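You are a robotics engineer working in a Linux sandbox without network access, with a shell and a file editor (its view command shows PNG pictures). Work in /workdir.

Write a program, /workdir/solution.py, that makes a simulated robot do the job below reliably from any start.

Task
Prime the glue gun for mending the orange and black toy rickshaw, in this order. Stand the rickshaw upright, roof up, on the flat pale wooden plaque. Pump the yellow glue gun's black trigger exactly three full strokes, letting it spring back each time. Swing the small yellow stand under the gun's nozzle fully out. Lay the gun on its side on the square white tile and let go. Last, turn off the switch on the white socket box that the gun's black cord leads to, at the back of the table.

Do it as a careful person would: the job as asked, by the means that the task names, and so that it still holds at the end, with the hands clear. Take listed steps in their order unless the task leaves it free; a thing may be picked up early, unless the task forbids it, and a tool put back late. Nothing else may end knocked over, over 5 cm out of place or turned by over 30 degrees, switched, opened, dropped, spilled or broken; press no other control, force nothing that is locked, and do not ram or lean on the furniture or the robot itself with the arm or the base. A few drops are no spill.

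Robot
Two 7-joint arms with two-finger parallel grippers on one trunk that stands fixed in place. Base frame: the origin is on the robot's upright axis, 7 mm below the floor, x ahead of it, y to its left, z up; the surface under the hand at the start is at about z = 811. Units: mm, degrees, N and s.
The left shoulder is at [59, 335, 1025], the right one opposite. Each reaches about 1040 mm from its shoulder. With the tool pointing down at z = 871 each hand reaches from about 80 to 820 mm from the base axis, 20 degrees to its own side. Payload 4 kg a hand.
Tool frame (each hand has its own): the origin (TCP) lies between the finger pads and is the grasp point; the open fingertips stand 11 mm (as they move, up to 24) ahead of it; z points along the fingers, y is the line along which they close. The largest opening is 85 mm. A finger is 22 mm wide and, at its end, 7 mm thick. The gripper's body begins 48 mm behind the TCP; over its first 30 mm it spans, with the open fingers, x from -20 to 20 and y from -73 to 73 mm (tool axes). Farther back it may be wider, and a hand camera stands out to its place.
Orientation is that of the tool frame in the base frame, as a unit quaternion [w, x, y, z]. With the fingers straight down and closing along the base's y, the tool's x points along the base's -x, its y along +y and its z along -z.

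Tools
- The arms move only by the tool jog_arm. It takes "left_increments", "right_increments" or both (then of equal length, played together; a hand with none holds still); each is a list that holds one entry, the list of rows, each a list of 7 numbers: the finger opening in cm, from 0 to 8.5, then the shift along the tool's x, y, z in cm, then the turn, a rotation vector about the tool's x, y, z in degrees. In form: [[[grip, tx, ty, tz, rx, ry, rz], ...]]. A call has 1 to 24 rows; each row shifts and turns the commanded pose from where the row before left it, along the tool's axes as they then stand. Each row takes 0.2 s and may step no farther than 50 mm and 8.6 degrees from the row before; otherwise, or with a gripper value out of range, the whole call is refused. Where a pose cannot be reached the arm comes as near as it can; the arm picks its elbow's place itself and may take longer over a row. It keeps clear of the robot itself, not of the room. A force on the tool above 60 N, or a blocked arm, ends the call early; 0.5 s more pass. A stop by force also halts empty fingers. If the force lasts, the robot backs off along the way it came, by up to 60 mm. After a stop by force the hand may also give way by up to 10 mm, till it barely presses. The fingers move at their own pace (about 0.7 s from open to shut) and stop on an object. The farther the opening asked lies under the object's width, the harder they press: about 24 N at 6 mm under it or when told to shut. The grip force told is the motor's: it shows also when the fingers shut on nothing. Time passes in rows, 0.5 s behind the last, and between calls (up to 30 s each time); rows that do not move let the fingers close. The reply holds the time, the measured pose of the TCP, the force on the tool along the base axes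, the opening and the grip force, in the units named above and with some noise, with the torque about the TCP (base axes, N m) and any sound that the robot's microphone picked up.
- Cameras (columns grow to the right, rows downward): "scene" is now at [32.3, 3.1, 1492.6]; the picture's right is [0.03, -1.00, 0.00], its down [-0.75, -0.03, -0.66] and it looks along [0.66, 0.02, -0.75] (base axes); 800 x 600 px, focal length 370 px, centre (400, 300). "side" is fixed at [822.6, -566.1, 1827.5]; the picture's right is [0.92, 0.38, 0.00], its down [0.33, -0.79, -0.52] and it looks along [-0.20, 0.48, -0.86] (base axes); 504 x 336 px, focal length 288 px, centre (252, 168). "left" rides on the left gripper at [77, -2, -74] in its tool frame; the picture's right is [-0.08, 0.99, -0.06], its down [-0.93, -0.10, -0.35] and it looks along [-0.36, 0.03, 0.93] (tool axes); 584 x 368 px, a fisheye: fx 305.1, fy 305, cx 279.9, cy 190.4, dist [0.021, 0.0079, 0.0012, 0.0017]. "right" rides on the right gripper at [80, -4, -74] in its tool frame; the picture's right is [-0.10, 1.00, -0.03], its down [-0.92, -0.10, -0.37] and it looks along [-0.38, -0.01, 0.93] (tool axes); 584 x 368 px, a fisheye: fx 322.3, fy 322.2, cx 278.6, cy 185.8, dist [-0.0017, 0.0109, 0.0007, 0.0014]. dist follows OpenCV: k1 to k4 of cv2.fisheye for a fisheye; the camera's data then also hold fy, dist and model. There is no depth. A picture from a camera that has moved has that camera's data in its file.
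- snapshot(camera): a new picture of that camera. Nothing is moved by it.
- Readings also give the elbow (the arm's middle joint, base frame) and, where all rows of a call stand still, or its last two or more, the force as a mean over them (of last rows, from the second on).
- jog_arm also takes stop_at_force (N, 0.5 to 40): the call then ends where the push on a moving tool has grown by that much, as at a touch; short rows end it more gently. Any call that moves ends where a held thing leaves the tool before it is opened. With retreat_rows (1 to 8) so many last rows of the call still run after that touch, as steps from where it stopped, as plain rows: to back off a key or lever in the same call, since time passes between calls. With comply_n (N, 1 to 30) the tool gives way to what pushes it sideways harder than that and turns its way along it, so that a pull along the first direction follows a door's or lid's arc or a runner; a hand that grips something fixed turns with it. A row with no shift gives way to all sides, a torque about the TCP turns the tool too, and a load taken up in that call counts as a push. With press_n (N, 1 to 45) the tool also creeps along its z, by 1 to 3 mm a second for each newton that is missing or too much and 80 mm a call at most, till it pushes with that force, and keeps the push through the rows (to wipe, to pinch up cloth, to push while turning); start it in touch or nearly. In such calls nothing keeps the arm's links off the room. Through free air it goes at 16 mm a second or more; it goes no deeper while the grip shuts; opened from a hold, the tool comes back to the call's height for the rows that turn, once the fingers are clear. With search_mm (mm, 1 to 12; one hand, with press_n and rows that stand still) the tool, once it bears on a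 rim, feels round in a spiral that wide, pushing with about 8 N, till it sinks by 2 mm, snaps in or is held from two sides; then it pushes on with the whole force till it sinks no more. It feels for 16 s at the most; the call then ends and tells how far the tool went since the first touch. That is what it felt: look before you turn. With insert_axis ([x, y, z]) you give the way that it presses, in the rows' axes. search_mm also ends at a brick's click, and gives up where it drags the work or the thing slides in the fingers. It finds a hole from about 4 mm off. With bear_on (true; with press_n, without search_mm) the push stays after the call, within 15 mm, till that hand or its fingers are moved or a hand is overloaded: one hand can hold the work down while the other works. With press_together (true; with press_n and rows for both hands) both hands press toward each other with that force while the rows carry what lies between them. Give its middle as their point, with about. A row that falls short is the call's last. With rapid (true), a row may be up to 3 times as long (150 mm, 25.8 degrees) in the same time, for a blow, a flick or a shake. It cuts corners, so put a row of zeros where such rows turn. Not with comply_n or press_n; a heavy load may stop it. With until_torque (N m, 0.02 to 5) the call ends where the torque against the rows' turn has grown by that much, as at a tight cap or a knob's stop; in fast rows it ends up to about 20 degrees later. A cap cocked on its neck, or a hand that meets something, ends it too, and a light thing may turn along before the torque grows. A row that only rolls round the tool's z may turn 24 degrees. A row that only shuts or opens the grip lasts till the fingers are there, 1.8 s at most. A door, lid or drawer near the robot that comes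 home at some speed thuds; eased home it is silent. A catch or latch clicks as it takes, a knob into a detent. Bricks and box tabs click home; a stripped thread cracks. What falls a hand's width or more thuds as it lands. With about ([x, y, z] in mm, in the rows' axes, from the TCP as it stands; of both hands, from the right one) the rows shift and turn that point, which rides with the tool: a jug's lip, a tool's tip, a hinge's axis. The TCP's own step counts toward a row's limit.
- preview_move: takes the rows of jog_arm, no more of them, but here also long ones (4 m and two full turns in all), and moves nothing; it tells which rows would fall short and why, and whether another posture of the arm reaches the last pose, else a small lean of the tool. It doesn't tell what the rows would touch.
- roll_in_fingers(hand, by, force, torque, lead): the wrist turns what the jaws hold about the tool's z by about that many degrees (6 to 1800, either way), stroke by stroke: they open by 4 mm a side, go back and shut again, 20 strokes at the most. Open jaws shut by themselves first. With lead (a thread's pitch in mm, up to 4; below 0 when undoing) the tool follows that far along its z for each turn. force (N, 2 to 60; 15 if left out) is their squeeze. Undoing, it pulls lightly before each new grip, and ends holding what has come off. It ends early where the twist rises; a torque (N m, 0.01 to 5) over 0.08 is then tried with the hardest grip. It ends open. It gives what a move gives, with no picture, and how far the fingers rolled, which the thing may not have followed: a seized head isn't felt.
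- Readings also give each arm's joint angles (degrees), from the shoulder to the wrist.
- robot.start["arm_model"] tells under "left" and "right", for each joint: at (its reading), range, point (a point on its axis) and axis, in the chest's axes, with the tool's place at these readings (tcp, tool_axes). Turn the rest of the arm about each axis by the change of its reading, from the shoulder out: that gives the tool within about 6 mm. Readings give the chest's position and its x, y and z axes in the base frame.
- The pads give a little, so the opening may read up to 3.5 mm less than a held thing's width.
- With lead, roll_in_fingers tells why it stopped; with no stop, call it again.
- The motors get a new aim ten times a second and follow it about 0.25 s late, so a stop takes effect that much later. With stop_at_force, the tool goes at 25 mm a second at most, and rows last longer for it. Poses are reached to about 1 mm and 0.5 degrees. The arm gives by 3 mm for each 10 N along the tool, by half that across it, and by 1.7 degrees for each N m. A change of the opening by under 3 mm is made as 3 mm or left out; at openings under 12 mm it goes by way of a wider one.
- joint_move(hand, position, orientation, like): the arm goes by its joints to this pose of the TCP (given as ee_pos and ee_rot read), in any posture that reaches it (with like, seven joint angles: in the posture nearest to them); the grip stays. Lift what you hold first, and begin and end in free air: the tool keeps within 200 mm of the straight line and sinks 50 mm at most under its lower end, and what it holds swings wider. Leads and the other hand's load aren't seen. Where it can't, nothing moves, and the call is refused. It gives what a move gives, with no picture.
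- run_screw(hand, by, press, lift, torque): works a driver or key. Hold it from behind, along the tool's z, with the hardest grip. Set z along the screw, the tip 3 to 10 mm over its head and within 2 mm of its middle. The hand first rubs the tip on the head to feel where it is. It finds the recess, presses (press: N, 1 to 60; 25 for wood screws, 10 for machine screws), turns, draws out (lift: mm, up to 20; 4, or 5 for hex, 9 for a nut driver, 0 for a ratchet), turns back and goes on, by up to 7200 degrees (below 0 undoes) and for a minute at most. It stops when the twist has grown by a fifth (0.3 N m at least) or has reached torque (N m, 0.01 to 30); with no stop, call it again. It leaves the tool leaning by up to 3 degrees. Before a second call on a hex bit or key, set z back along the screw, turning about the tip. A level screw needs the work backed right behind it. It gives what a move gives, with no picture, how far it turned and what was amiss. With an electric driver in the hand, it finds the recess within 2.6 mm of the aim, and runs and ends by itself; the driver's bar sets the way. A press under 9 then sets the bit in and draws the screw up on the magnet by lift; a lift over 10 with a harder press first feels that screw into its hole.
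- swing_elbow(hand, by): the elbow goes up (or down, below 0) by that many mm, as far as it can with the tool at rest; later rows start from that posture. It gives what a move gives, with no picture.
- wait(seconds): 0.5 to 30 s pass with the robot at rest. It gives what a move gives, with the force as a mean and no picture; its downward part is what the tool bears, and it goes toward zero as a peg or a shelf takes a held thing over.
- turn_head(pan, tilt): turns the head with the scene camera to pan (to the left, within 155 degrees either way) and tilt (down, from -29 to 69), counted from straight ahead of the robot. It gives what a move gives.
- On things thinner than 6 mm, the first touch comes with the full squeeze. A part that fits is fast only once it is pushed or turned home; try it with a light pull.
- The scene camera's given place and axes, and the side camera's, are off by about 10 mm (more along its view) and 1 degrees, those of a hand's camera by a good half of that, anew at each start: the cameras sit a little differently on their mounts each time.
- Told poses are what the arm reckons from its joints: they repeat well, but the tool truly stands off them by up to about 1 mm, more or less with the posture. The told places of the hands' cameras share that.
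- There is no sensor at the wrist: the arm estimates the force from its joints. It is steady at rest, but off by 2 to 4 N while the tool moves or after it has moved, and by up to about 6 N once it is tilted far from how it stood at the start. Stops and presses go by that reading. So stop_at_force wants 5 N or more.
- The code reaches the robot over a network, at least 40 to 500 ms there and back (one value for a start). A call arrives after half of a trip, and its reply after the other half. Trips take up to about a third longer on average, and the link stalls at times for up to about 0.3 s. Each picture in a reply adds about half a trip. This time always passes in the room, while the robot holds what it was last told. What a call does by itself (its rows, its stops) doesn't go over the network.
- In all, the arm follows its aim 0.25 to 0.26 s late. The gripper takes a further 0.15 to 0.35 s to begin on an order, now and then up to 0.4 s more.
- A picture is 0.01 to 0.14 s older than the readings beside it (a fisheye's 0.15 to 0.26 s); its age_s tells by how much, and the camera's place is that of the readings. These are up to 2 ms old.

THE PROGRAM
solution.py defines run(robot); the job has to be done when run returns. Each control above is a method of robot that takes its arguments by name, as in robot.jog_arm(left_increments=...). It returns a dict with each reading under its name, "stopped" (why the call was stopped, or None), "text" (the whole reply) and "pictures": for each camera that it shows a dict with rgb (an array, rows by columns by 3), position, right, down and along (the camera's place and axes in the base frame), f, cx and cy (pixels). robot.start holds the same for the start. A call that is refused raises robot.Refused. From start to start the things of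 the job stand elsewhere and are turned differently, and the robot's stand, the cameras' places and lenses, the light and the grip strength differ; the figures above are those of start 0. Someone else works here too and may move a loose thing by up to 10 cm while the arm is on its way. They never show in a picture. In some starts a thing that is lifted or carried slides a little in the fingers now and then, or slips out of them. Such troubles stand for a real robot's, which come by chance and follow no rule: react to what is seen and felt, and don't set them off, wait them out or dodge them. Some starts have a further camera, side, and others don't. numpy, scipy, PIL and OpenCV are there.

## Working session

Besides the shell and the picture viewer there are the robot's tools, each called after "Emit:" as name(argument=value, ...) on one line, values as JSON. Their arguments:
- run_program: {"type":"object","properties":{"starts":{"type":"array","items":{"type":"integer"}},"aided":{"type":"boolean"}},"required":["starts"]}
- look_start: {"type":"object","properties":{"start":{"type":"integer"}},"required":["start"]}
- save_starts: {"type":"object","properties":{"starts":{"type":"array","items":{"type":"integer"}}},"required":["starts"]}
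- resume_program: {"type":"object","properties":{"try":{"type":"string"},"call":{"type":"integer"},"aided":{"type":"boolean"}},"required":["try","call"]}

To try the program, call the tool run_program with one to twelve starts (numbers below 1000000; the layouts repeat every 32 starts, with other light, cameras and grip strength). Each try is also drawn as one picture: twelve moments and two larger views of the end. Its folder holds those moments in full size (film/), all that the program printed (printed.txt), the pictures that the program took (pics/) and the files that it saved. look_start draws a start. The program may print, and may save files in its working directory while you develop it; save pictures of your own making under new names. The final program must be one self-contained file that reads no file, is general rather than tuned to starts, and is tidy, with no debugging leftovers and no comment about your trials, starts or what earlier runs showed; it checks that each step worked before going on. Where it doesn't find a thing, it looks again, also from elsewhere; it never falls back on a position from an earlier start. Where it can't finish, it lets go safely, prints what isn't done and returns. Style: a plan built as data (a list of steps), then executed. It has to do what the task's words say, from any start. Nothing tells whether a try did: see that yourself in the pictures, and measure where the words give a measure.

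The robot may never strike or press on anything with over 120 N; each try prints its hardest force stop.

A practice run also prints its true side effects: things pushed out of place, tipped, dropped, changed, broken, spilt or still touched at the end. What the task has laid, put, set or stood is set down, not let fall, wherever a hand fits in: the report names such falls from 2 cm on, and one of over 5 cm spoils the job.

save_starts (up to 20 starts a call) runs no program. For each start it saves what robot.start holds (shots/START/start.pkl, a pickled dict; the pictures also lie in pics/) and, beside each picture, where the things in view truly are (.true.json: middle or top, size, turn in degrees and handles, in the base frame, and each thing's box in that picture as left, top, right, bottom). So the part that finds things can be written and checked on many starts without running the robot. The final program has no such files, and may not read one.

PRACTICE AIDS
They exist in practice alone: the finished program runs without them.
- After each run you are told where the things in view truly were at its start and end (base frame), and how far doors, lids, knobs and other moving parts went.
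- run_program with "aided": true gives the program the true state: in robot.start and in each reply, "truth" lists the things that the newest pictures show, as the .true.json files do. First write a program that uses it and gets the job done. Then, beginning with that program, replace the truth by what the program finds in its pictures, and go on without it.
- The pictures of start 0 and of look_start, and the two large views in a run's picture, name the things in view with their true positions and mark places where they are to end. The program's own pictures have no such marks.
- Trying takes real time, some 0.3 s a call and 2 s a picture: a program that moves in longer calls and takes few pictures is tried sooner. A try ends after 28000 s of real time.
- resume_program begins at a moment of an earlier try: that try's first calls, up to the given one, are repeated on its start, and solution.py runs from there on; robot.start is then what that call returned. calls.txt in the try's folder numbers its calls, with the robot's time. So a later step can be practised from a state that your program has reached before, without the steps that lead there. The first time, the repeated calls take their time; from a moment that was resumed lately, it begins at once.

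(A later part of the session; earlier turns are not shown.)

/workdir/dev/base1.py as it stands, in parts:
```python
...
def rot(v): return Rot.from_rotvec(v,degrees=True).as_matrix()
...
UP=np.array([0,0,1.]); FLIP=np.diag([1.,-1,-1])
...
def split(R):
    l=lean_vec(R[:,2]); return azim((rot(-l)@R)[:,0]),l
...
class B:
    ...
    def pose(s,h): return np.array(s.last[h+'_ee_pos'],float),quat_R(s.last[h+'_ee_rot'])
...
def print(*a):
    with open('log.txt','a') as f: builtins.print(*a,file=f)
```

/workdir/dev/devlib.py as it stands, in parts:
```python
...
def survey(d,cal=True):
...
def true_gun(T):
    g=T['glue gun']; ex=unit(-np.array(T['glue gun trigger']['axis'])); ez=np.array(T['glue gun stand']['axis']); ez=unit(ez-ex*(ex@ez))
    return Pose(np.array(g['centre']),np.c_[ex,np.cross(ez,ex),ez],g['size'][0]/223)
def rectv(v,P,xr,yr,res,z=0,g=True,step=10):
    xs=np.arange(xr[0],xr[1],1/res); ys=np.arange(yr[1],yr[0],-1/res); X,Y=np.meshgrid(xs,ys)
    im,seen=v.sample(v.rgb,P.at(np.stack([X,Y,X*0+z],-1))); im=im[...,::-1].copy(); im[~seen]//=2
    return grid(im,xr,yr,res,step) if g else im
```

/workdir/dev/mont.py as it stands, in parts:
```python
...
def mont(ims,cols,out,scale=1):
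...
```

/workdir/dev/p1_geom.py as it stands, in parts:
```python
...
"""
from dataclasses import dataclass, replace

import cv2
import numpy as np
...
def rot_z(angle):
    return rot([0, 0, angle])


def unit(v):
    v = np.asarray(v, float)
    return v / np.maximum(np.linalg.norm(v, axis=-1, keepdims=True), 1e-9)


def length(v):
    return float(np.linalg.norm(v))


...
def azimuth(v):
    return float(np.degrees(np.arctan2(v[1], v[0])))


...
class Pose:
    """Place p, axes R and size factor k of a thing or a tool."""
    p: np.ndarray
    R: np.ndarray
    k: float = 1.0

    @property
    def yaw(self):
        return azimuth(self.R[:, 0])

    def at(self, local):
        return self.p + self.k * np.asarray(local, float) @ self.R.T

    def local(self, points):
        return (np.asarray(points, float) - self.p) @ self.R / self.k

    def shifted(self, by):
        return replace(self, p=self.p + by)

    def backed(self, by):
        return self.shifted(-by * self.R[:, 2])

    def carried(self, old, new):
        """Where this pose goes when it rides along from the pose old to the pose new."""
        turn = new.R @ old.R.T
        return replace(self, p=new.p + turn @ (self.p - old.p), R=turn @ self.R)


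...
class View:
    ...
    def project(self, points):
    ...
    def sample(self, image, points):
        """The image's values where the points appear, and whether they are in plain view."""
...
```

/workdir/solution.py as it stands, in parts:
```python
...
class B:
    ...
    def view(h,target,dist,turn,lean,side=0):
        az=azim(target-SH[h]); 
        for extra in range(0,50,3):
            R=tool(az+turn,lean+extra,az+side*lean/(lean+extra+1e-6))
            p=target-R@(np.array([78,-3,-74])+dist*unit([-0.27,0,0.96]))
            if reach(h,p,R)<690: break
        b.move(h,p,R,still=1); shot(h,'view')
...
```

View /workdir/start0/pics/000_scene.png

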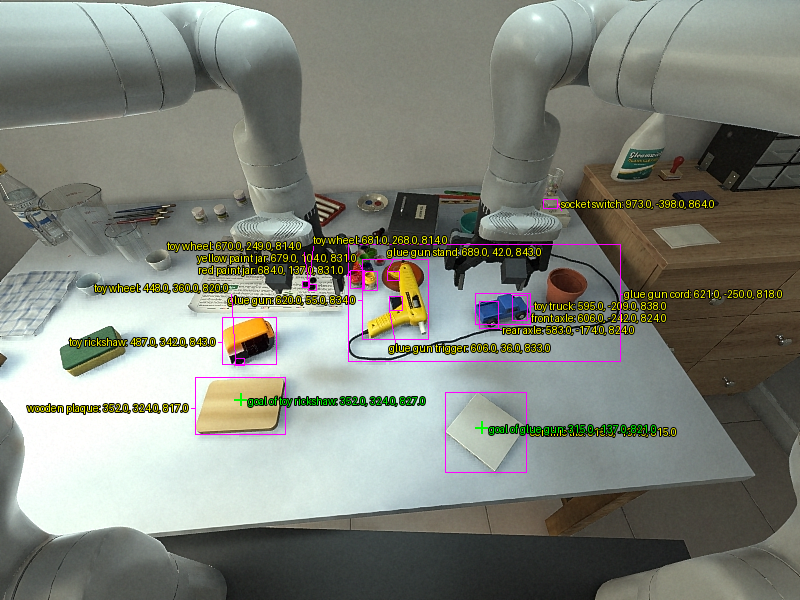

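```bash
cd /workdir && cat dev/mont.py && cat > /tmp/a.py <<'E'
exec(open('/workdir/dev/devlib.py').read())
V,T,M,tz=survey('runs/007_start2')
print([(i,v.camera,v.tag) for i,v in enumerate(V)])
for k,t in T.items(): print(k,{a:b for a,b in t.items() if a not in('name','box')})
hv=[v for v in V if v.tag=='view']
mont([v.rgb[...,::-1] for v in [hv[0],hv[4],hv[5],hv[6],hv[11],hv[12]]],2,'/tmp/m.png',1.2)
E
python3 /tmp/a.py
```

```text
import sys,cv2,numpy as np
def mont(ims,cols,out,scale=1):
    ims=[cv2.imread(i) if isinstance(i,str) else i for i in ims]
    if scale!=1: ims=[cv2.resize(i,None,fx=scale,fy=scale,interpolation=cv2.INTER_CUBIC if scale>1 else cv2.INTER_AREA) for i in ims]
    h=max(i.shape[0] for i in ims); w=max(i.shape[1] for i in ims)
    rows=(len(ims)+cols-1)//cols
    M=np.zeros((rows*h,cols*w,3),np.uint8)
    for k,i in enumerate(ims):
        if i.ndim==2: i=cv2.cvtColor(i,cv2.COLOR_GRAY2BGR)
        r,c=divmod(k,cols); M[r*h:r*h+i.shape[0],c*w:c*w+i.shape[1]]=i
    cv2.imwrite(out,M)
if __name__=='__main__':
    mont(sys.argv[4:],int(sys.argv[2]),sys.argv[1],float(sys.argv[3]))
[(0, 'scene', 'start'), (1, 'right', 'start'), (2, 'left', 'start'), (3, 'side', 'start'), (4, 'scene', 'clear'), (5, 'left', 'view'), (6, 'left', 'view'), (7, 'left', 'view'), (8, 'left', 'view'), (9, 'left', 'view'), (10, 'left', 'view'), (11, 'right', 'view'), (12, 'right', 'view'), (13, 'right', 'view'), (14, 'right', 'view'), (15, 'right', 'view'), (16, 'right', 'view'), (17, 'right', 'view')]
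toy rickshaw {'centre': [618.0, 374.0, 755.0], 'size': [91.0, 48.0, 60.0], 'yaw': 60.0, 'tilt': 5, 'foot_top_z': [721.0, 789.0]}
wooden plaque {'centre': [448.0, 299.0, 732.0], 'size': [135.0, 97.0, 12.0], 'yaw': -15.0, 'tilt': 0, 'foot_top_z': [726.0, 738.0]}
glue gun trigger {'centre': [648.0, 112.0, 746.0], 'handles': [[659.0, 113.0, 747.0]], 'moves': 'slides', 'axis': [-0.99, -0.01, -0.12], 'now': -0.0, 'shut_open': [0.0, 14.0]}
glue gun stand {'centre': [723.0, 101.0, 755.0], 'moves': 'turns', 'axis': [-0.12, 0.02, 0.99], 'pivot': [719.0, 91.0, 755.0], 'now': 0.0, 'shut_open': [0.0, 80.0]}
glue gun {'centre': [664.0, 126.0, 747.0], 'size': [204.0, 140.0, 30.0], 'yaw': 1.0, 'tilt': 7, 'foot_top_z': [719.0, 776.0]}
ceramic tile {'centre': [388.0, 136.0, 729.0], 'size': [97.0, 97.0, 7.0], 'yaw': 128.0, 'tilt': 0, 'foot_top_z': [726.0, 733.0]}
socket switch {'centre': [884.0, -349.0, 775.0], 'moves': 'turns', 'axis': [0.12, 0.99, 0.0], 'pivot': [884.0, -349.0, 771.0], 'now': 10.0, 'shut_open': [-10.0, 10.0]}
clay pot {'centre': [595.0, -239.0, 759.0], 'size': [77.0, 75.0, 66.0], 'yaw': -97.0, 'tilt': 0, 'foot_top_z': [726.0, 792.0]}
toy truck {'centre': [587.0, -104.0, 750.0], 'size': [109.0, 41.0, 33.0], 'yaw': -85.0, 'tilt': 0, 'foot_top_z': [734.0, 767.0]}
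front axle {'centre': [590.0, -135.0, 738.0], 'moves': 'turns', 'axis': [1.0, 0.09, 0.0], 'pivot': [590.0, -135.0, 738.0], 'now': 0.0, 'shut_open': [0.0, 360.0]}
glue gun cord {'centre': [575.0, -135.0, 732.0], 'corners': [[863.0, -271.0, 783.0], [573.0, 223.0, 732.0], [505.0, 153.0, 729.0], [573.0, -351.0, 729.0]], 'top_z': 784.0}
rear axle {'centre': [584.0, -70.0, 738.0], 'moves': 'turns', 'axis': [1.0, 0.09, 0.0], 'pivot': [584.0, -70.0, 738.0], 'now': 0.0, 'shut_open': [0.0, 360.0]}
yellow paint jar {'centre': [727.0, 157.0, 744.0], 'size': [29.0, 29.0, 37.0], 'yaw': -157.0, 'tilt': 0, 'foot_top_z': [726.0, 763.0]}
red paint jar {'centre': [738.0, 186.0, 744.0], 'size': [29.0, 29.0, 37.0], 'yaw': -125.0, 'tilt': 0, 'foot_top_z': [726.0, 763.0]}
toy wheel {'centre': [749.0, 289.0, 729.0], 'size': [17.0, 17.0, 5.0], 'yaw': -97.0, 'tilt': 0, 'foot_top_z': [726.0, 731.0]}
blue paint jar {'centre': [759.0, 159.0, 744.0], 'size': [29.0, 29.0, 37.0], 'yaw': -167.0, 'tilt': 0, 'foot_top_z': [726.0, 763.0]}
orange paint jar {'centre': [771.0, 187.0, 744.0], 'size': [29.0, 29.0, 37.0], 'yaw': -132.0, 'tilt': 0, 'foot_top_z': [726.0, 763.0]}
green paint jar {'centre': [789.0, 162.0, 744.0], 'size': [29.0, 29.0, 37.0], 'yaw': -159.0, 'tilt': 0, 'foot_top_z': [726.0, 763.0]}
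yellow paint jar cap {'centre': [809.0, 188.0, 732.0], 'size': [29.0, 29.0, 12.0], 'yaw': -97.0, 'tilt': 180, 'foot_top_z': [726.0, 738.0]}
clay saucer {'centre': [741.0, 78.0, 732.0], 'size': [100.0, 100.0, 13.0], 'yaw': -97.0, 'tilt': 0, 'foot_top_z': [726.0, 739.0]}
newspaper {'centre': [824.0, 369.0, 727.0], 'corners': [[985.0, 510.0, 730.0], [738.0, 553.0, 740.0], [663.0, 228.0, 732.0], [923.0, 179.0, 726.0]], 'top_z': 748.0, 'own_corners': [[733.0, 548.0, 748.0], [663.0, 228.0, 732.0], [923.0, 179.0, 726.0], [985.0, 510.0, 730.0]], 'lies_open': 1.0}
red paint jar cap {'centre': [802.0, 123.0, 732.0], 'size': [29.0, 29.0, 12.0], 'yaw': -97.0, 'tilt': 180, 'foot_top_z': [726.0, 738.0]}
glue gun plug {'centre': [886.0, -274.0, 772.0], 'size': [33.0, 48.0, 40.0], 'yaw': -97.0, 'tilt': 0, 'foot_top_z': [753.0, 792.0]}
bead jar {'centre': [950.0, -413.0, 765.0], 'size': [48.0, 47.0, 77.0], 'yaw': -114.0, 'tilt': 0, 'foot_top_z': [726.0, 803.0]}
bead bowl {'centre': [855.0, -144.0, 746.0], 'size': [97.0, 94.0, 40.0], 'yaw': -97.0, 'tilt': 0, 'foot_top_z': [726.0, 766.0]}
gift card {'centre': [681.0, -590.0, 786.0], 'corners': [[714.0, -653.0, 784.0], [720.0, -530.0, 784.0], [647.0, -527.0, 784.0], [641.0, -649.0, 784.0]], 'top_z': 787.0, 'own_corners': [[647.0, -527.0, 784.0], [641.0, -649.0, 784.0], [714.0, -653.0, 784.0], [720.0, -530.0, 784.0]], 'lies_open': 1.0}
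spray bottle trigger {'centre': [945.0, -575.0, 1001.0], 'handles': [[946.0, -569.0, 996.0]], 'moves': 'turns', 'axis': [-0.99, 0.12, 0.0], 'pivot': [944.0, -579.0, 1023.0], 'now': -0.0, 'shut_open': [0.0, 20.0]}
craft stick {'centre': [1015.0, -189.0, 727.0], 'size': [145.0, 17.0, 2.0], 'yaw': -97.0, 'tilt': 0, 'foot_top_z': [726.0, 728.0]}
snapped craft stick {'centre': [1000.0, -130.0, 727.0], 'size': [132.0, 17.0, 2.0], 'yaw': -98.0, 'tilt': 0, 'foot_top_z': [726.0, 728.0]}
```

View /tmp/m.png

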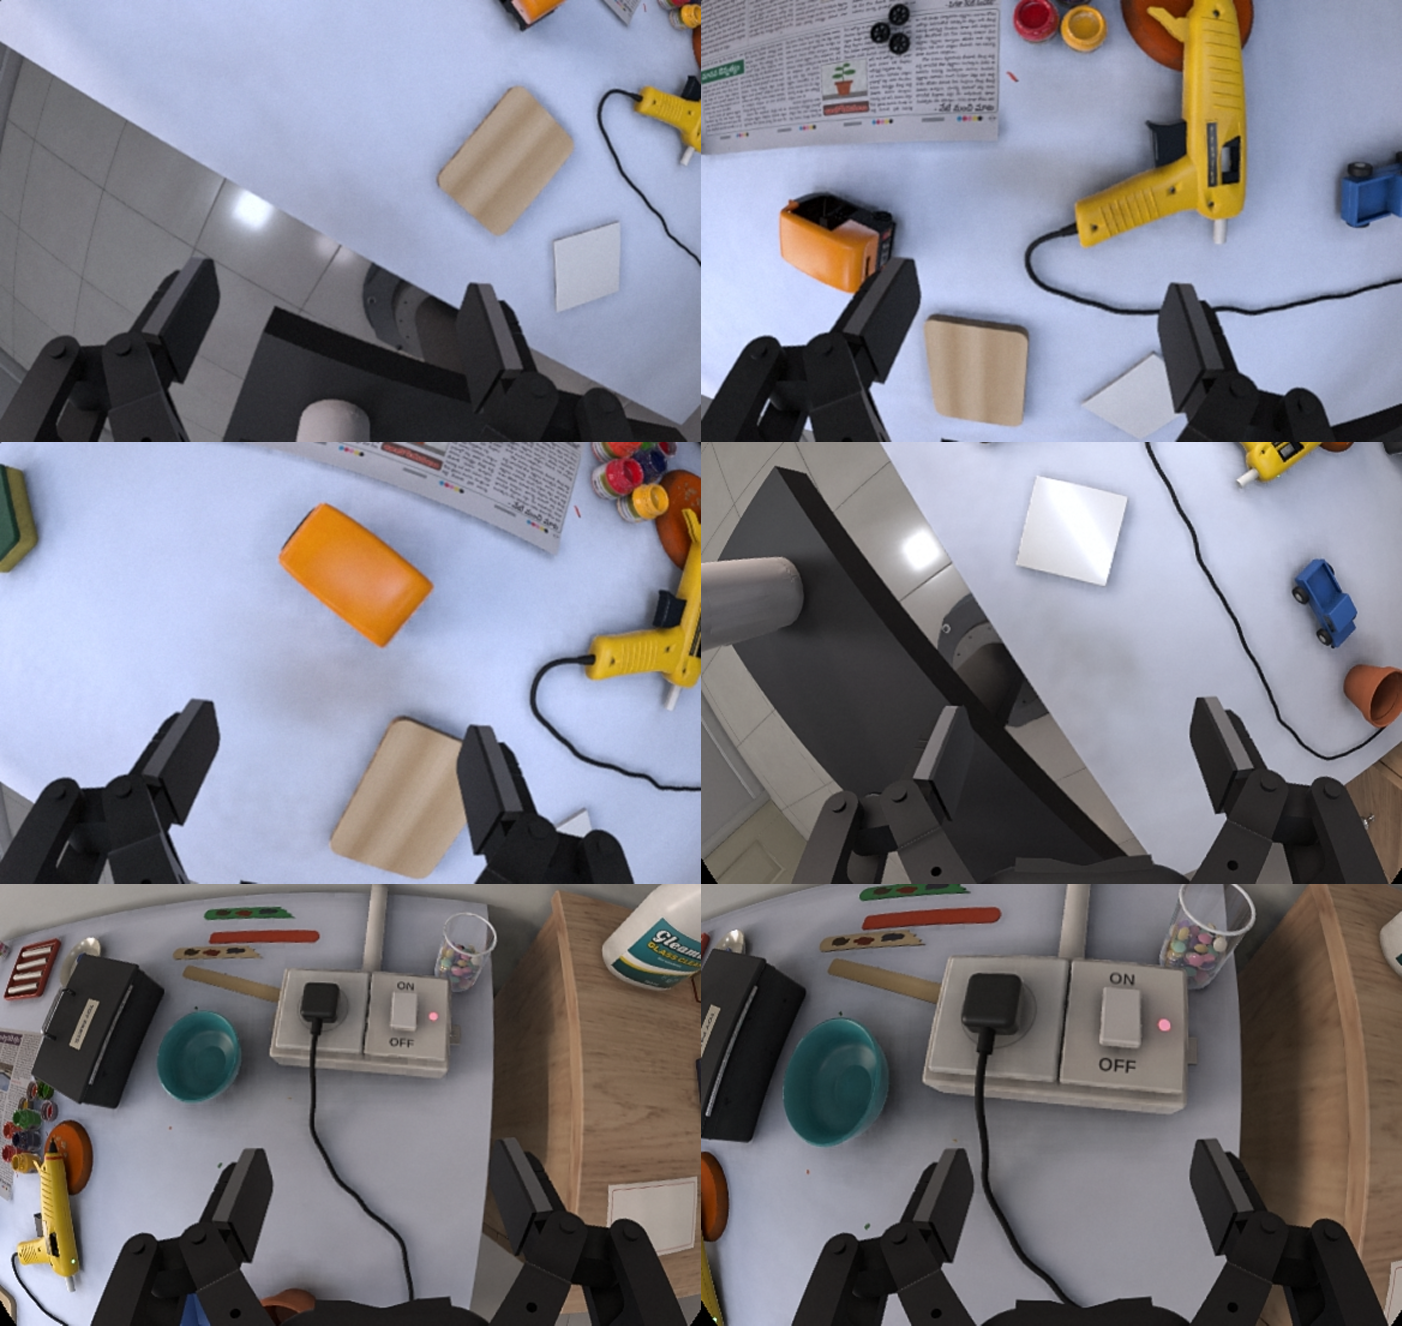

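```bash
cd /workdir && cat > /tmp/a.py <<'E'
exec(open('/workdir/dev/devlib.py').read())
ims=[]
for s in (2,13,17,19,8,10):
    V,T,M,tz=survey(f'runs/007_start{s}')
    r=T['toy rickshaw']; c=np.array(r['centre'])
    for v in V:
        if v.camera!='left' : continue
        d=length(v.eye-c); uv=v.project(c)
        if d<400 and 50<uv[0]<530 and 40<uv[1]<230:
            ez=unit(v.eye-c); ex=unit(np.cross(UP,ez)); P=Pose(c,np.c_[ex,np.cross(ez,ex),ez],r['size'][0]/99)
            ims.append(rectv(v,P,(-65,65),(-65,65),1.8,g=False))
print(len(ims))
mont(ims[:18],6,'/tmp/m.png')
E
python3 /tmp/a.py
```

```text
20
```

View /tmp/m.png

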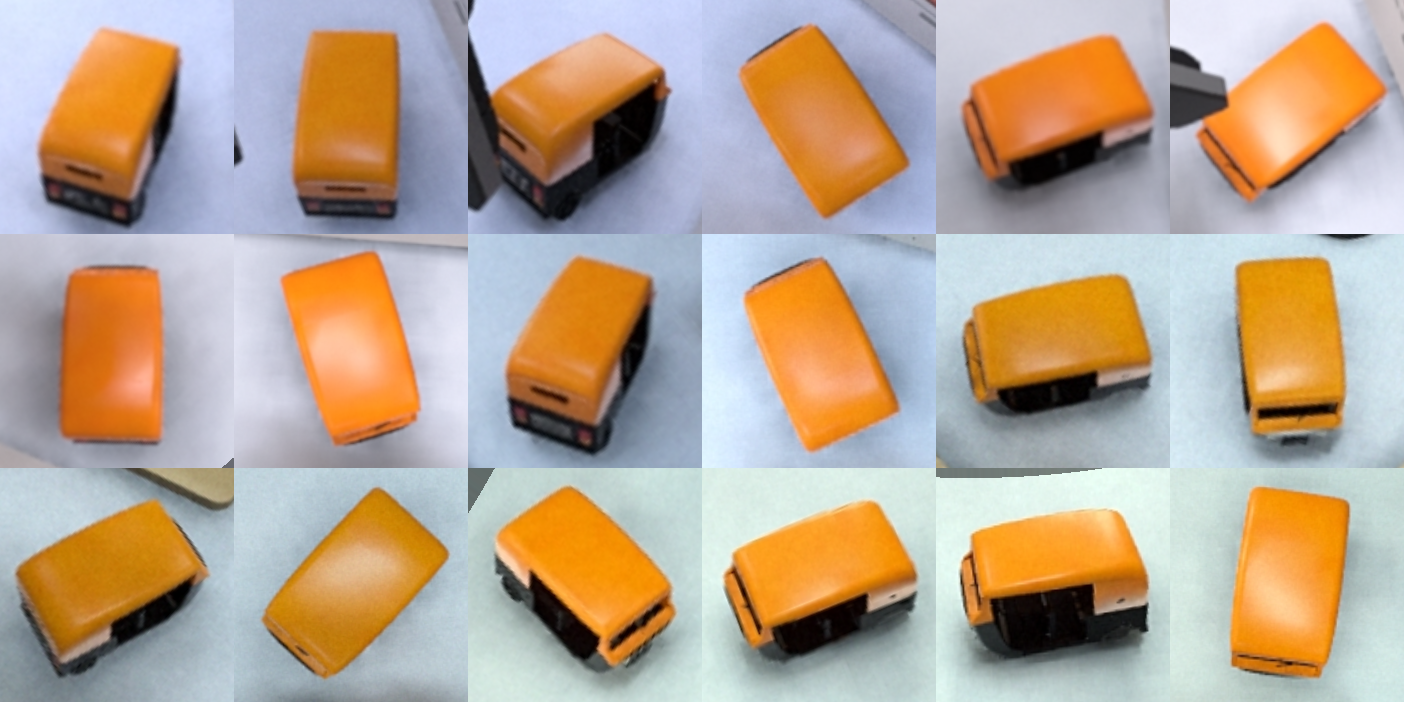

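```bash
cd /workdir && cat > dev/p2_vision.py <<'E'


# ---------------------------------------------------------------- colours

def ramp(value, zero, one):
    return np.clip((value - zero) / (one - zero), 0, 1)


def colour_maps(rgb):
    """For each colour, how well each pixel (0 to 1) fits it, after white balance."""
    image = cv2.GaussianBlur(rgb.astype(np.float32), (0, 0), 0.6) + 1
    value = image.max(2)
    pale = image.min(2) > 0.68 * value
    image /= np.median(image[pale & (value >= np.percentile(value[pale], 65))], axis=0) if pale.any() else 255
    hue, saturation, value = cv2.split(cv2.cvtColor(image, cv2.COLOR_RGB2HSV))
    vivid = ramp(saturation * value, 0.12, 0.3)
    yellow = ramp(hue, 31, 39) * ramp(hue, 72, 62) * ramp(saturation, 0.3, 0.65) * vivid
    orange = ramp(hue, 12, 20) * ramp(hue, 56, 46) * ramp(saturation, 0.3, 0.7) * vivid
    black = ramp(value, 0.5, 0.2)
    return {
        "yellow": yellow,
        "orange": orange,
        "black": black,
        "toy": np.maximum(orange, black),
        "wood": ramp(hue, 15, 25) * ramp(hue, 65, 52) * ramp(saturation, 0.1, 0.2) * ramp(saturation, 0.72, 0.55)
        * ramp(value, 0.35, 0.6),
        "white": ramp(saturation, 0.26, 0.17) * ramp(value, 0.5, 0.7),
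        "log": np.log(image + 0.05),
    }


# ---------------------------------------------------------------- shapes

def loft(squareness, *sections):
    """A convex body through rounded sections, each given as x, least y, most y, least z, most z."""
    angle = np.linspace(0, 2 * np.pi, 16, endpoint=False)
    ring = np.column_stack([np.cos(angle), np.sin(angle)])
    ring = (np.sign(ring) * abs(ring).round(9) ** (2 / squareness) + 1) / 2
    return np.array([[x, y0 + u * (y1 - y0), z0 + v * (z1 - z0)] for x, y0, y1, z0, z1 in sections for u, v in ring])


def box(xs, ys, zs):
    return np.array([[x, y, z] for x in xs for y in ys for z in zs], float)


def outline(eye, pose, parts, spacing=3.0):
    """Points along the rim of the parts as the eye sees them, with outward normals, in the pose's frame."""
    eye = pose.local(eye)
    along = unit(-eye)
    right = unit(np.cross(along, np.eye(3)[np.argmin(abs(along))]))
    axes = np.column_stack([right, np.cross(along, right), along])

    def flatten(points):
        seen = (points - eye) @ axes
        return (seen[:, :2] / np.maximum(seen[:, 2:], 1.0) * length(eye)).astype(np.float32)

    rims = [part[cv2.convexHull(flatten(part), returnPoints=False)[:, 0]] for part in parts]
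    walls = [unit(np.cross(np.roll(rim, -1, 0) - rim, rim - eye)) for rim in rims]
    points, normals = [], []
    for rim, wall in zip(rims, walls):
        edges = np.roll(rim, -1, 0) - rim
        ends = np.cumsum(np.linalg.norm(edges, axis=1))
        marks = np.arange(spacing / 2, ends[-1], spacing)
        edge = np.searchsorted(ends, marks)
        spots = rim[edge] + edges[edge] - unit(edges[edge]) * (ends[edge] - marks)[:, None]
        free = np.ones(len(spots), bool)
        for other in walls:
            if other is not wall:
                free &= ((spots - eye) @ other.T).max(1) > 0.5
        points.append(spots[free])
        normals.append(wall[edge][free])
    return np.concatenate(points), np.concatenate(normals)


def edge_offsets(view, colour, points, normals, span):
    """How far along each normal the picture shows the edge, how clearly, and whether the place is in view."""
    pixel = np.linalg.norm(points - view.eye, axis=1).mean() / view.focal[0]
    steps = np.arange(-span - 4 * pixel, span + 4 * pixel, pixel / 3)
    line = points[:, None] + normals[:, None] * steps[:, None]
    profile, seen = view.sample(view.colours["log" if colour == "white" else colour], line)
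    slope = -ndimage.gaussian_filter1d(profile, 3, axis=1, order=1) * 10
    drop = np.minimum(edge_strength(slope), 1.5) if colour == "white" else slope
    seen = ndimage.minimum_filter1d(seen, 13, axis=1)
    best = np.argmax(drop * seen / (1 + (steps / (span + pixel)) ** 2), axis=1)
    rows = np.arange(len(points))
    clear = ramp(drop[rows, best], 0.12, 0.4) * seen[rows, best] * (abs(steps[best]) < span + 3 * pixel)
    return steps[best], clear, seen[:, len(steps) // 2], pixel


def edge_strength(slope):
    """The step in log colour as one number; a change of tint counts more than one of brightness."""
    grey = slope.mean(-1)
    return np.hypot(3 * grey, 14 * np.linalg.norm(slope - grey[..., None], axis=-1))
E
python3 - <<'E'
import re
s=open('/workdir/dev/p1_geom.py').read()
s=s.replace("from dataclasses import dataclass, replace\n","from dataclasses import dataclass, replace\nfrom functools import cached_property\n")
s=s.replace("""    @property
    def eye(self):""","""    @cached_property
    def colours(self):
        return colour_maps(self.rgb)

    @property
    def eye(self):""")
open('/workdir/dev/p1_geom.py','w').write(s)
E
python3 --version
cat > /tmp/a.py <<'E'
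exec(open('/workdir/dev/devlib.py').read())
ims=[]
for s,i in ((17,-3),(13,-3)):
    V,T,M,tz=survey(f'runs/007_start{s}')
    G=true_gun(T)
    ims.append(rectv(V[i],G,(-120,120),(-90,80),3.2))
mont(ims,2,'/tmp/m.png')
E
python3 /tmp/a.py
```

```text
Python 3.13.15
```

View /tmp/m.png

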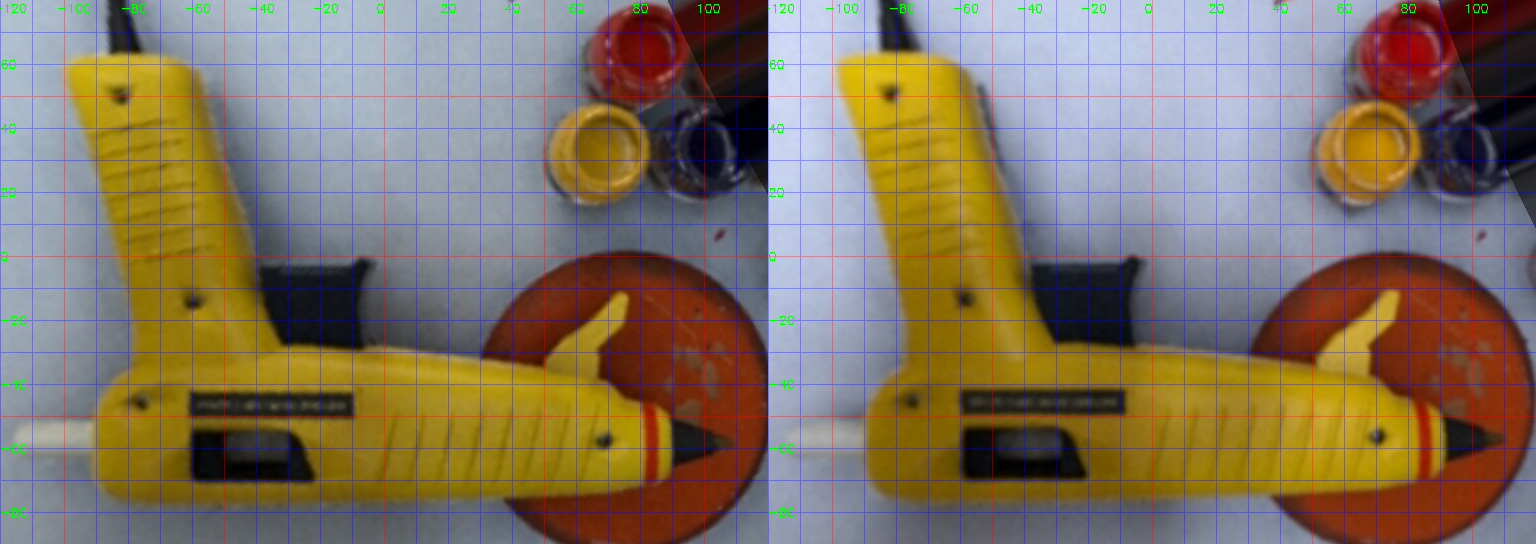

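```bash
cd /workdir && cat > dev/fitshape.py <<'E'
exec(open('/workdir/dev/devlib.py').read())
import sys
which=sys.argv[1]
def tipz(w): return 11+np.sqrt(57.15**2-(w/2-4.9)**2)-43.04
def gripper(w):
    t=tipz(w); h=w/2; out=[]
    for s in(1,-1):
        out.append(np.r_[box((-13,13),(h-2,h+9),[t+1]),box((-15,15),(h-2,h+24),[t-45])]*[1,s,1])
        out.append(np.r_[box((-20,20),(h-4,h+32),[t-40]),box((-22,22),(0,max(45,h+34)),[-70])]*[1,s,1])
    return out
def mask(v):
    if v.hand is None: return
    H=Pose(*v.hand); m=np.zeros(v.hidden.shape,np.uint8)
    for part in gripper(v.width): cv2.fillConvexPoly(m,cv2.convexHull(v.project(H.at(part)).astype(np.int32)),1)
    v.hidden=m>0
if which=='gun':
    x0=np.array([-88,-69,-45,9, -84,-75,-38,13, -70,-76.5,-33,16, -20,-76.5,-28,16.5, 20,-75.5,-31,15, 70,-73,-39,13, 88,-71,-46,11, 93,-66,-50,8,
                 -34,-74,-28,13, -15,-75,-35,13, 20,-85,-44,13, 55,-96,-55,13, 62,-96,-62,10,
                 -35,-4,-30,-4,6.])
    def build(x):
        b=x[:32].reshape(-1,4); h=x[32:52].reshape(-1,4); t=x[52:]
        return {'yellow':[loft(3,*[(a,y0,y1,-z,z) for a,y0,y1,z in b]),loft(3,*[(a,y0,y1,-z,z) for a,y0,y1,z in h[:2]])[:,[1,0,2]],loft(3,*[(a,y0,y1,-z,z) for a,y0,y1,z in h[1:]])[:,[1,0,2]]]}
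    sig=np.r_[np.tile([.5,2,2,2],13),[1]*5]
else:
    x0=np.array([-46,24,20,27, -38,26,20,31, -10,26,20,33, 20,24,20,32, 39,22,20,28,
                 -46,25,-2,25, -16,26,-2,25,
                 36,22,2,24, 46,22,2,10,
                 -47,25,-24,0, -10,26,-28,0, 30,23,-26,0, 47,18,-20,5.])
    def build(x):
        r=x[:20].reshape(-1,4); h=x[20:28].reshape(-1,4); w=x[28:36].reshape(-1,4); b=x[36:].reshape(-1,4)
        f=lambda q,s: loft(q,*[(a,-y,y,z0,z1) for a,y,z0,z1 in s])
        o=[f(4,r),f(12,h),f(12,w)]
        return {'orange':o,'toy':[np.concatenate(o+[f(8,b)])]}
    sig=np.full(len(x0),2.)
def truepose(T):
    if which=='gun': return true_gun(T)
    r=T['toy rickshaw']; return Pose(np.array(r['centre']),rot_z(r['yaw'])@rot([-5,0,0]),T['glue gun']['size'][0]/223)
data=[]
for s in (2,8,10,13,17,19):
    V,T,M,tz=survey(f'runs/007_start{s}'); P=truepose(T)
    V=[v for v in V if v.camera in('left','right') and length(v.eye-P.p)<480]
    for v in V: mask(v)
    data.append((s,V,P))
x=x0.copy(); offs=np.zeros((6,6))
def posed(P,o): return Pose(P.p+P.R@o[:3],P.R@rot(o[3:]),P.k)
for it,span in enumerate((6,4,3,2,2)):
    model=build(x); obs=[]
    for n,(s,V,P) in enumerate(data):
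        Q=posed(P,offs[n])
        for v in V:
            for col,parts in model.items():
                pts,nrm=outline(v.eye,Q,parts)
                W=Q.at(pts); N=nrm@Q.R.T
                t,clear,seen,px=edge_offsets(v,col,W,N,span)
                g=clear>0.6
                if not g.any(): continue
                allv=np.concatenate(parts)
                # express each point as a mix of two vertices lying in its wall plane
                idx=[];mix=[]
                for p,m in zip(pts[g],nrm[g]):
                    d=abs((allv-p)@m); c=np.where(d<1e-3)[0]
                    best=None
                    for i in c:
                        for j in c:
                            e=allv[j]-allv[i]; u=np.clip((p-allv[i])@e/max(e@e,1e-9),0,1); r=length(allv[i]+u*e-p)
                            if best is None or r<best[0]: best=(r,i,j,u)
                    idx.append(best[1:3]); mix.append(best[3])
                obs.append((n,col,np.array(idx),np.array(mix)[:,None],(W+N*t[:,None])[g],N[g],px))
    def res(z):
        m={c:np.concatenate(p) for c,p in build(z[:len(x0)]).items()}; o=z[len(x0):].reshape(6,6)
        Q=[posed(d[2],q) for d,q in zip(data,o)]
        e=np.concatenate([((Q[n].at(m[c][i[:,0]]*(1-u)+m[c][i[:,1]]*u)-W)*N).sum(1)/px for n,c,i,u,W,N,px in obs])
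        res.e=e
        return np.r_[0.3*np.sign(e)*np.sqrt(np.log1p(e**2)),(z[:len(x0)]-x0)/sig,(o/[.7,.7,.7,.3,.3,.3]).ravel(),10*o.mean(0)]
    z=least_squares(res,np.r_[x,offs.ravel()],max_nfev=10).x; x=z[:len(x0)]; offs=z[len(x0):].reshape(6,6)
    print(it,len(res.e),np.median(abs(res.e)),np.mean(abs(res.e)<1.5))
print(x[:52].reshape(-1,4)); print(offs)
ims=[]
for n,(s,V,P) in enumerate(data[:6]):
    Q=posed(P,offs[n])
    for v in sorted(V,key=lambda v:length(v.eye-Q.p))[1:4:2]:
        ez=unit(v.eye-Q.p); ex=unit(Q.R[:,0]-ez*(ez@Q.R[:,0])); F=Pose(Q.p,np.c_[ex,np.cross(ez,ex),ez],Q.k)
        xr,yr,r=((-120,120),(-90,80),1.5) if which=='gun' else ((-70,70),(-55,55),2.5)
        im=rectv(v,F,xr,yr,r,g=False)
        for col,parts in build(x).items():
            W=Q.at(outline(v.eye,Q,parts)[0]); d=W-v.eye; W=v.eye+d*((Q.p-v.eye)@ez/(d@ez))[:,None]; L=F.local(W)
            for a in L: cv2.circle(im,(int(round((a[0]-xr[0])*r)),int(round((yr[1]-a[1])*r))),1,(255,0,0) if col!='toy' else (0,255,0),-1)
        ims.append(im)
mont(ims,4,f'/tmp/{which}.png')
E
(python3 dev/fitshape.py gun > /tmp/g.txt &  python3 dev/fitshape.py toy > /tmp/t.txt; wait); cat /tmp/g.txt /tmp/t.txt
```

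```text
0 11000 0.4997438260550485 0.8709090909090909
1 10558 0.4426399797528934 0.8876681189619247
2 10507 0.43133548118043585 0.9069191967259922
3 10436 0.3639215610672593 0.9212341893445765
4 10439 0.3798243935820698 0.9275792700450235
[[-85.7 -66.8 -47.2   5. ]
 [-83.  -71.4 -40.7  12. ]
 [-70.2 -75.4 -30.   17.1]
 [-20.  -75.  -26.5  15.3]
 [ 20.  -74.  -30.2  15.3]
 [ 69.9 -71.6 -37.3  13.8]
 [ 87.7 -67.1 -50.4   8.3]
 [ 92.5 -64.  -50.1   5.9]
 [-33.9 -75.  -25.4  13.1]
 [-14.8 -75.2 -34.9  12.8]
 [ 19.9 -85.2 -46.8  11.1]
 [ 55.2 -95.  -57.9  12. ]
 [ 61.2 -94.3 -60.9   8. ]]
[[ 0.4 -0.6  0.4 -0.   0.1  0.1]
 [ 0.  -0.4  1.2 -0.2  0.1  0. ]
 [ 0.7  0.5 -1.1 -0.  -0.1  0.2]
 [ 0.  -0.  -0.9  0.  -0.   0.1]
 [-0.5 -0.1  0.2  0.   0.2 -0.1]
 [-0.1  0.8  0.9 -0.1  0.2 -0. ]]
0 8858 0.5432435912815867 0.8359674870173854
1 8981 0.4818997733477267 0.8799688230709275
2 8818 0.4443939981823357 0.8973690179178953
3 8931 0.4066036617302992 0.9212854103683799
4 8717 0.40777504297841566 0.9202707353447287
[[-44.6  24.7  19.5  25. ]
 [-38.   26.2  19.1  29.1]
 [ -9.9  26.4  19.1  31.1]
 [ 20.2  25.8  19.1  29.9]
 [ 38.3  23.5  19.   27.8]
 [-45.9  23.6   0.6  23.1]
 [-16.7  20.2   2.1  25.3]
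 [ 35.8  24.    3.6  24.5]
 [ 47.3  20.2   0.8   6.8]
 [-48.2  25.2 -28.6  -1.1]
 [-10.   25.9 -30.4  -0.2]
 [ 30.3  24.5 -29.4  -0.3]
 [ 45.6  16.  -20.5   5.1]]
[[-0.5 -0.4  0.   0.2 -0.   0.1]
 [ 0.6 -0.3  0.6  0.2  0.   0.1]
 [ 0.7  0.1 -1.9  0.   0.  -0. ]
 [-0.5  0.3 -0.5  0.1  0.1  0.1]
 [ 0.2 -0.3  0.7 -0.1 -0.1 -0. ]
 [-0.4 -0.1  0.9  0.2  0.  -0.1]]
```

```bash
cd /workdir && python3 dev/mont.py /tmp/m.png 1 0.9 /tmp/gun.png /tmp/toy.png
```

```text
(no output)
```

View /tmp/m.png

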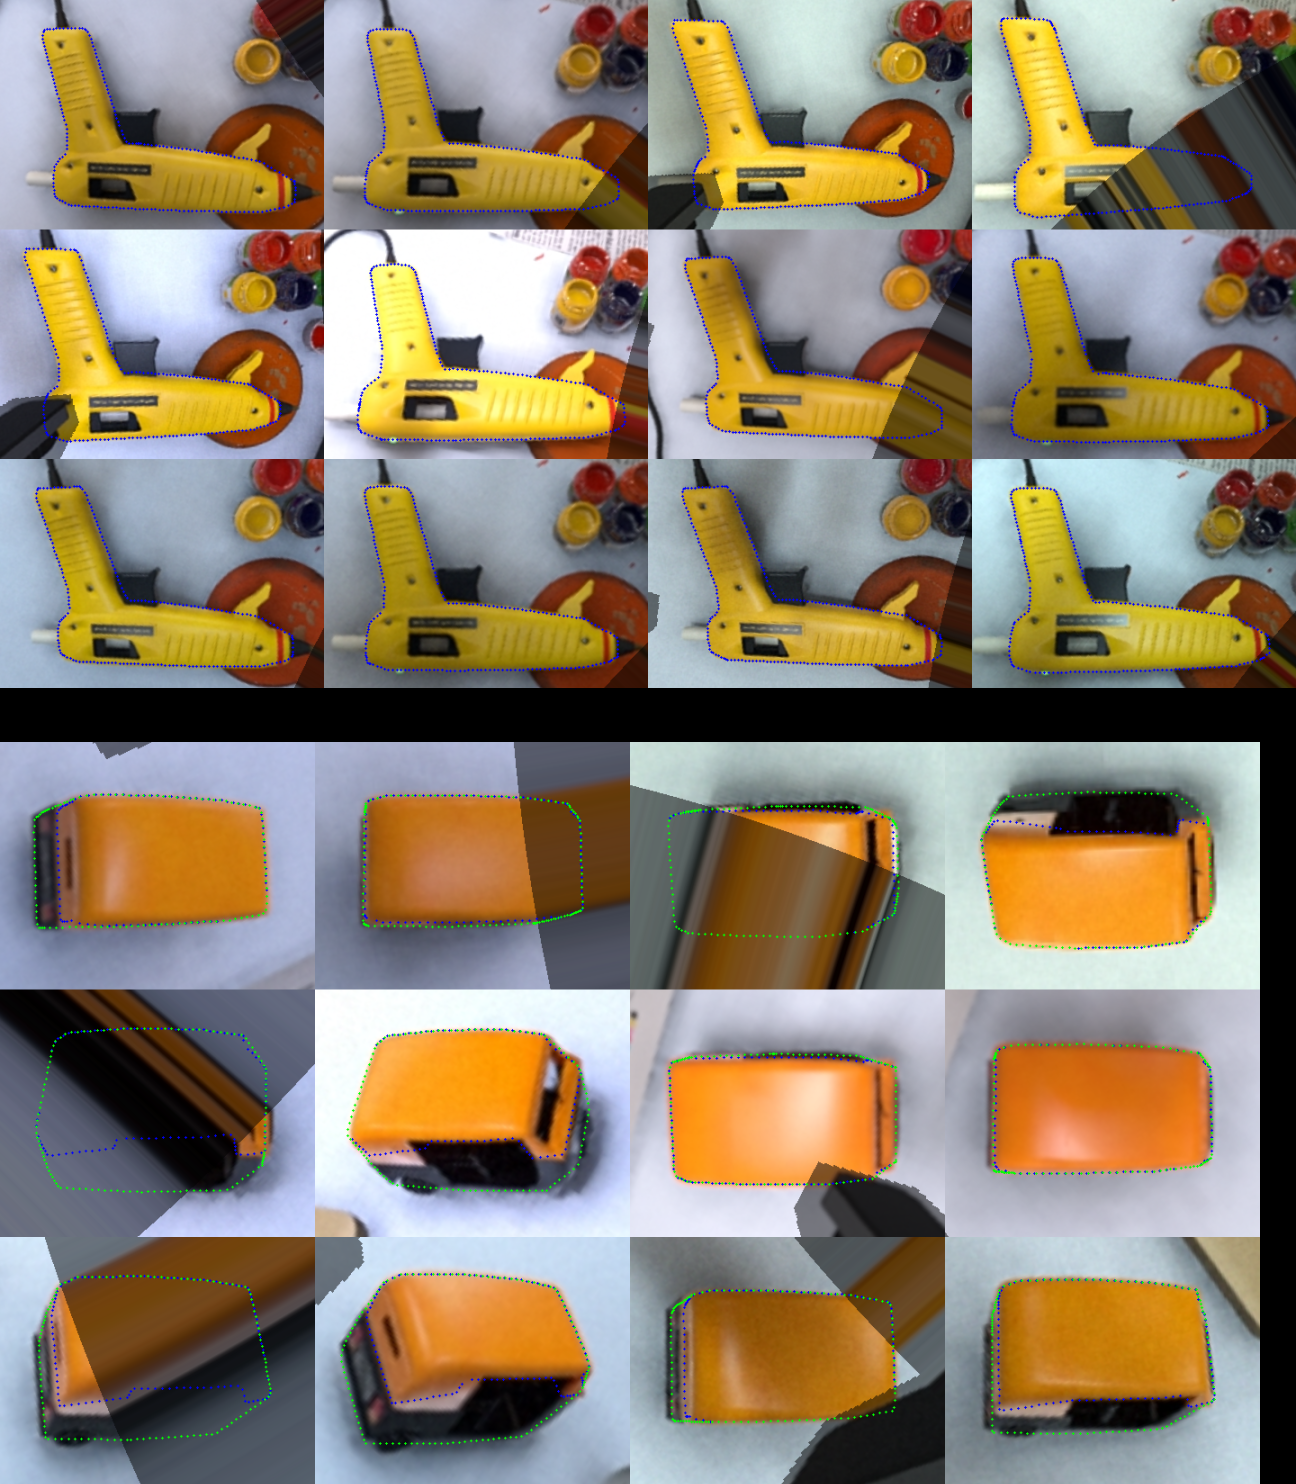

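```bash
cd /workdir && sed -i 's/-46,25,-2,25, -16,26,-2,25,/-46,25,8,25, -16,26,9,25,/' dev/fitshape.py && (python3 dev/fitshape.py toy | tail -20 | head -14) && cat > /tmp/a.py <<'E'
exec(open('/workdir/dev/devlib.py').read())
ims=[]
for s in (2,8,10,13,17,19):
    V,T,M,tz=survey(f'runs/007_start{s}')
    w=T['socket switch']; k=true_gun(T).k; S=Pose(np.array(w['pivot']),rot_z(azimuth(w['axis'])-90),k)
    sc=[v for v in V if v.tag=='clear'][0]
    for v in (sc,V[-2],V[-1]):
        ims.append(rectv(v,Pose(S.p,S.R@rot_z(-90),k),(-140,60),(-65,65),1.15,g=False))
        print(s,v.camera,v.sample(v.rgb,S.at([[0,-28,0],[0,22,0]]))[0].tolist(),end=' ')
    print(S.local(T['glue gun plug']['centre']),(T['glue gun plug']['foot_top_z'][1]-S.p[2])/k,(S.p[2]-T['ceramic tile']['foot_top_z'][0])/k)
mont(ims,6,'/tmp/m.png')
E
python3 /tmp/a.py
```

```text
4 8755 0.41230762340461924 0.92175899486008
[[-44.6  24.7  19.4  24.9]
 [-38.   26.2  19.2  29.1]
 [ -9.9  26.4  19.4  31.2]
 [ 20.2  25.8  19.   29.9]
 [ 38.4  23.5  19.1  27.8]
 [-46.1  23.6   1.9  22.2]
 [-16.   23.3  10.5  25.1]
 [ 35.8  24.    3.6  24.4]
 [ 47.3  20.2   0.7   6.8]
 [-48.3  25.1 -28.5  -1.1]
 [-10.   25.9 -30.4  -0.2]
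 [ 30.3  24.5 -29.4  -0.3]
 [ 45.5  15.9 -20.5   5.1]]
2 scene [[197, 146, 150], [107, 98, 92]] 2 right [[241, 156, 177], [119, 113, 109]] 2 right [[232, 148, 173], [121, 114, 110]] [-7.7 81.7  1.1] 22.955882352941178 49.19117647058824
8 scene [[199, 165, 138], [103, 102, 91]] 8 right [[216, 177, 138], [101, 102, 92]] 8 right [[215, 181, 141], [119, 117, 106]] [-7.5 82.5  1.1] 22.733009708737864 49.79611650485437
10 scene [[146, 131, 128], [138, 127, 124]] 10 right [[243, 201, 188], [166, 155, 150]] 10 right [[231, 197, 187], [172, 160, 155]] [-7.3 82.8  0. ] 22.199095022624434 50.452488687782804
13 scene [[201, 177, 172], [150, 144, 133]] 13 right [[229, 146, 144], [110, 104, 100]] 13 right [[255, 167, 165], [121, 115, 112]] [-6.8 82.3  1. ] 22.694690265486724 50.32300884955752
17 scene [[185, 175, 164], [112, 121, 113]] 17 right [[219, 171, 150], [127, 123, 111]] 17 right [[180, 149, 134], [109, 106, 96]] [-6.8 81.5  1.1] 22.639593908629443 49.807106598984774
19 scene [[155, 123, 110], [111, 112, 100]] 19 right [[189, 135, 119], [100, 107, 96]] 19 right [[202, 150, 133], [106, 114, 103]] [-7.4 82.   1. ] 22.608294930875577 50.354838709677416
```

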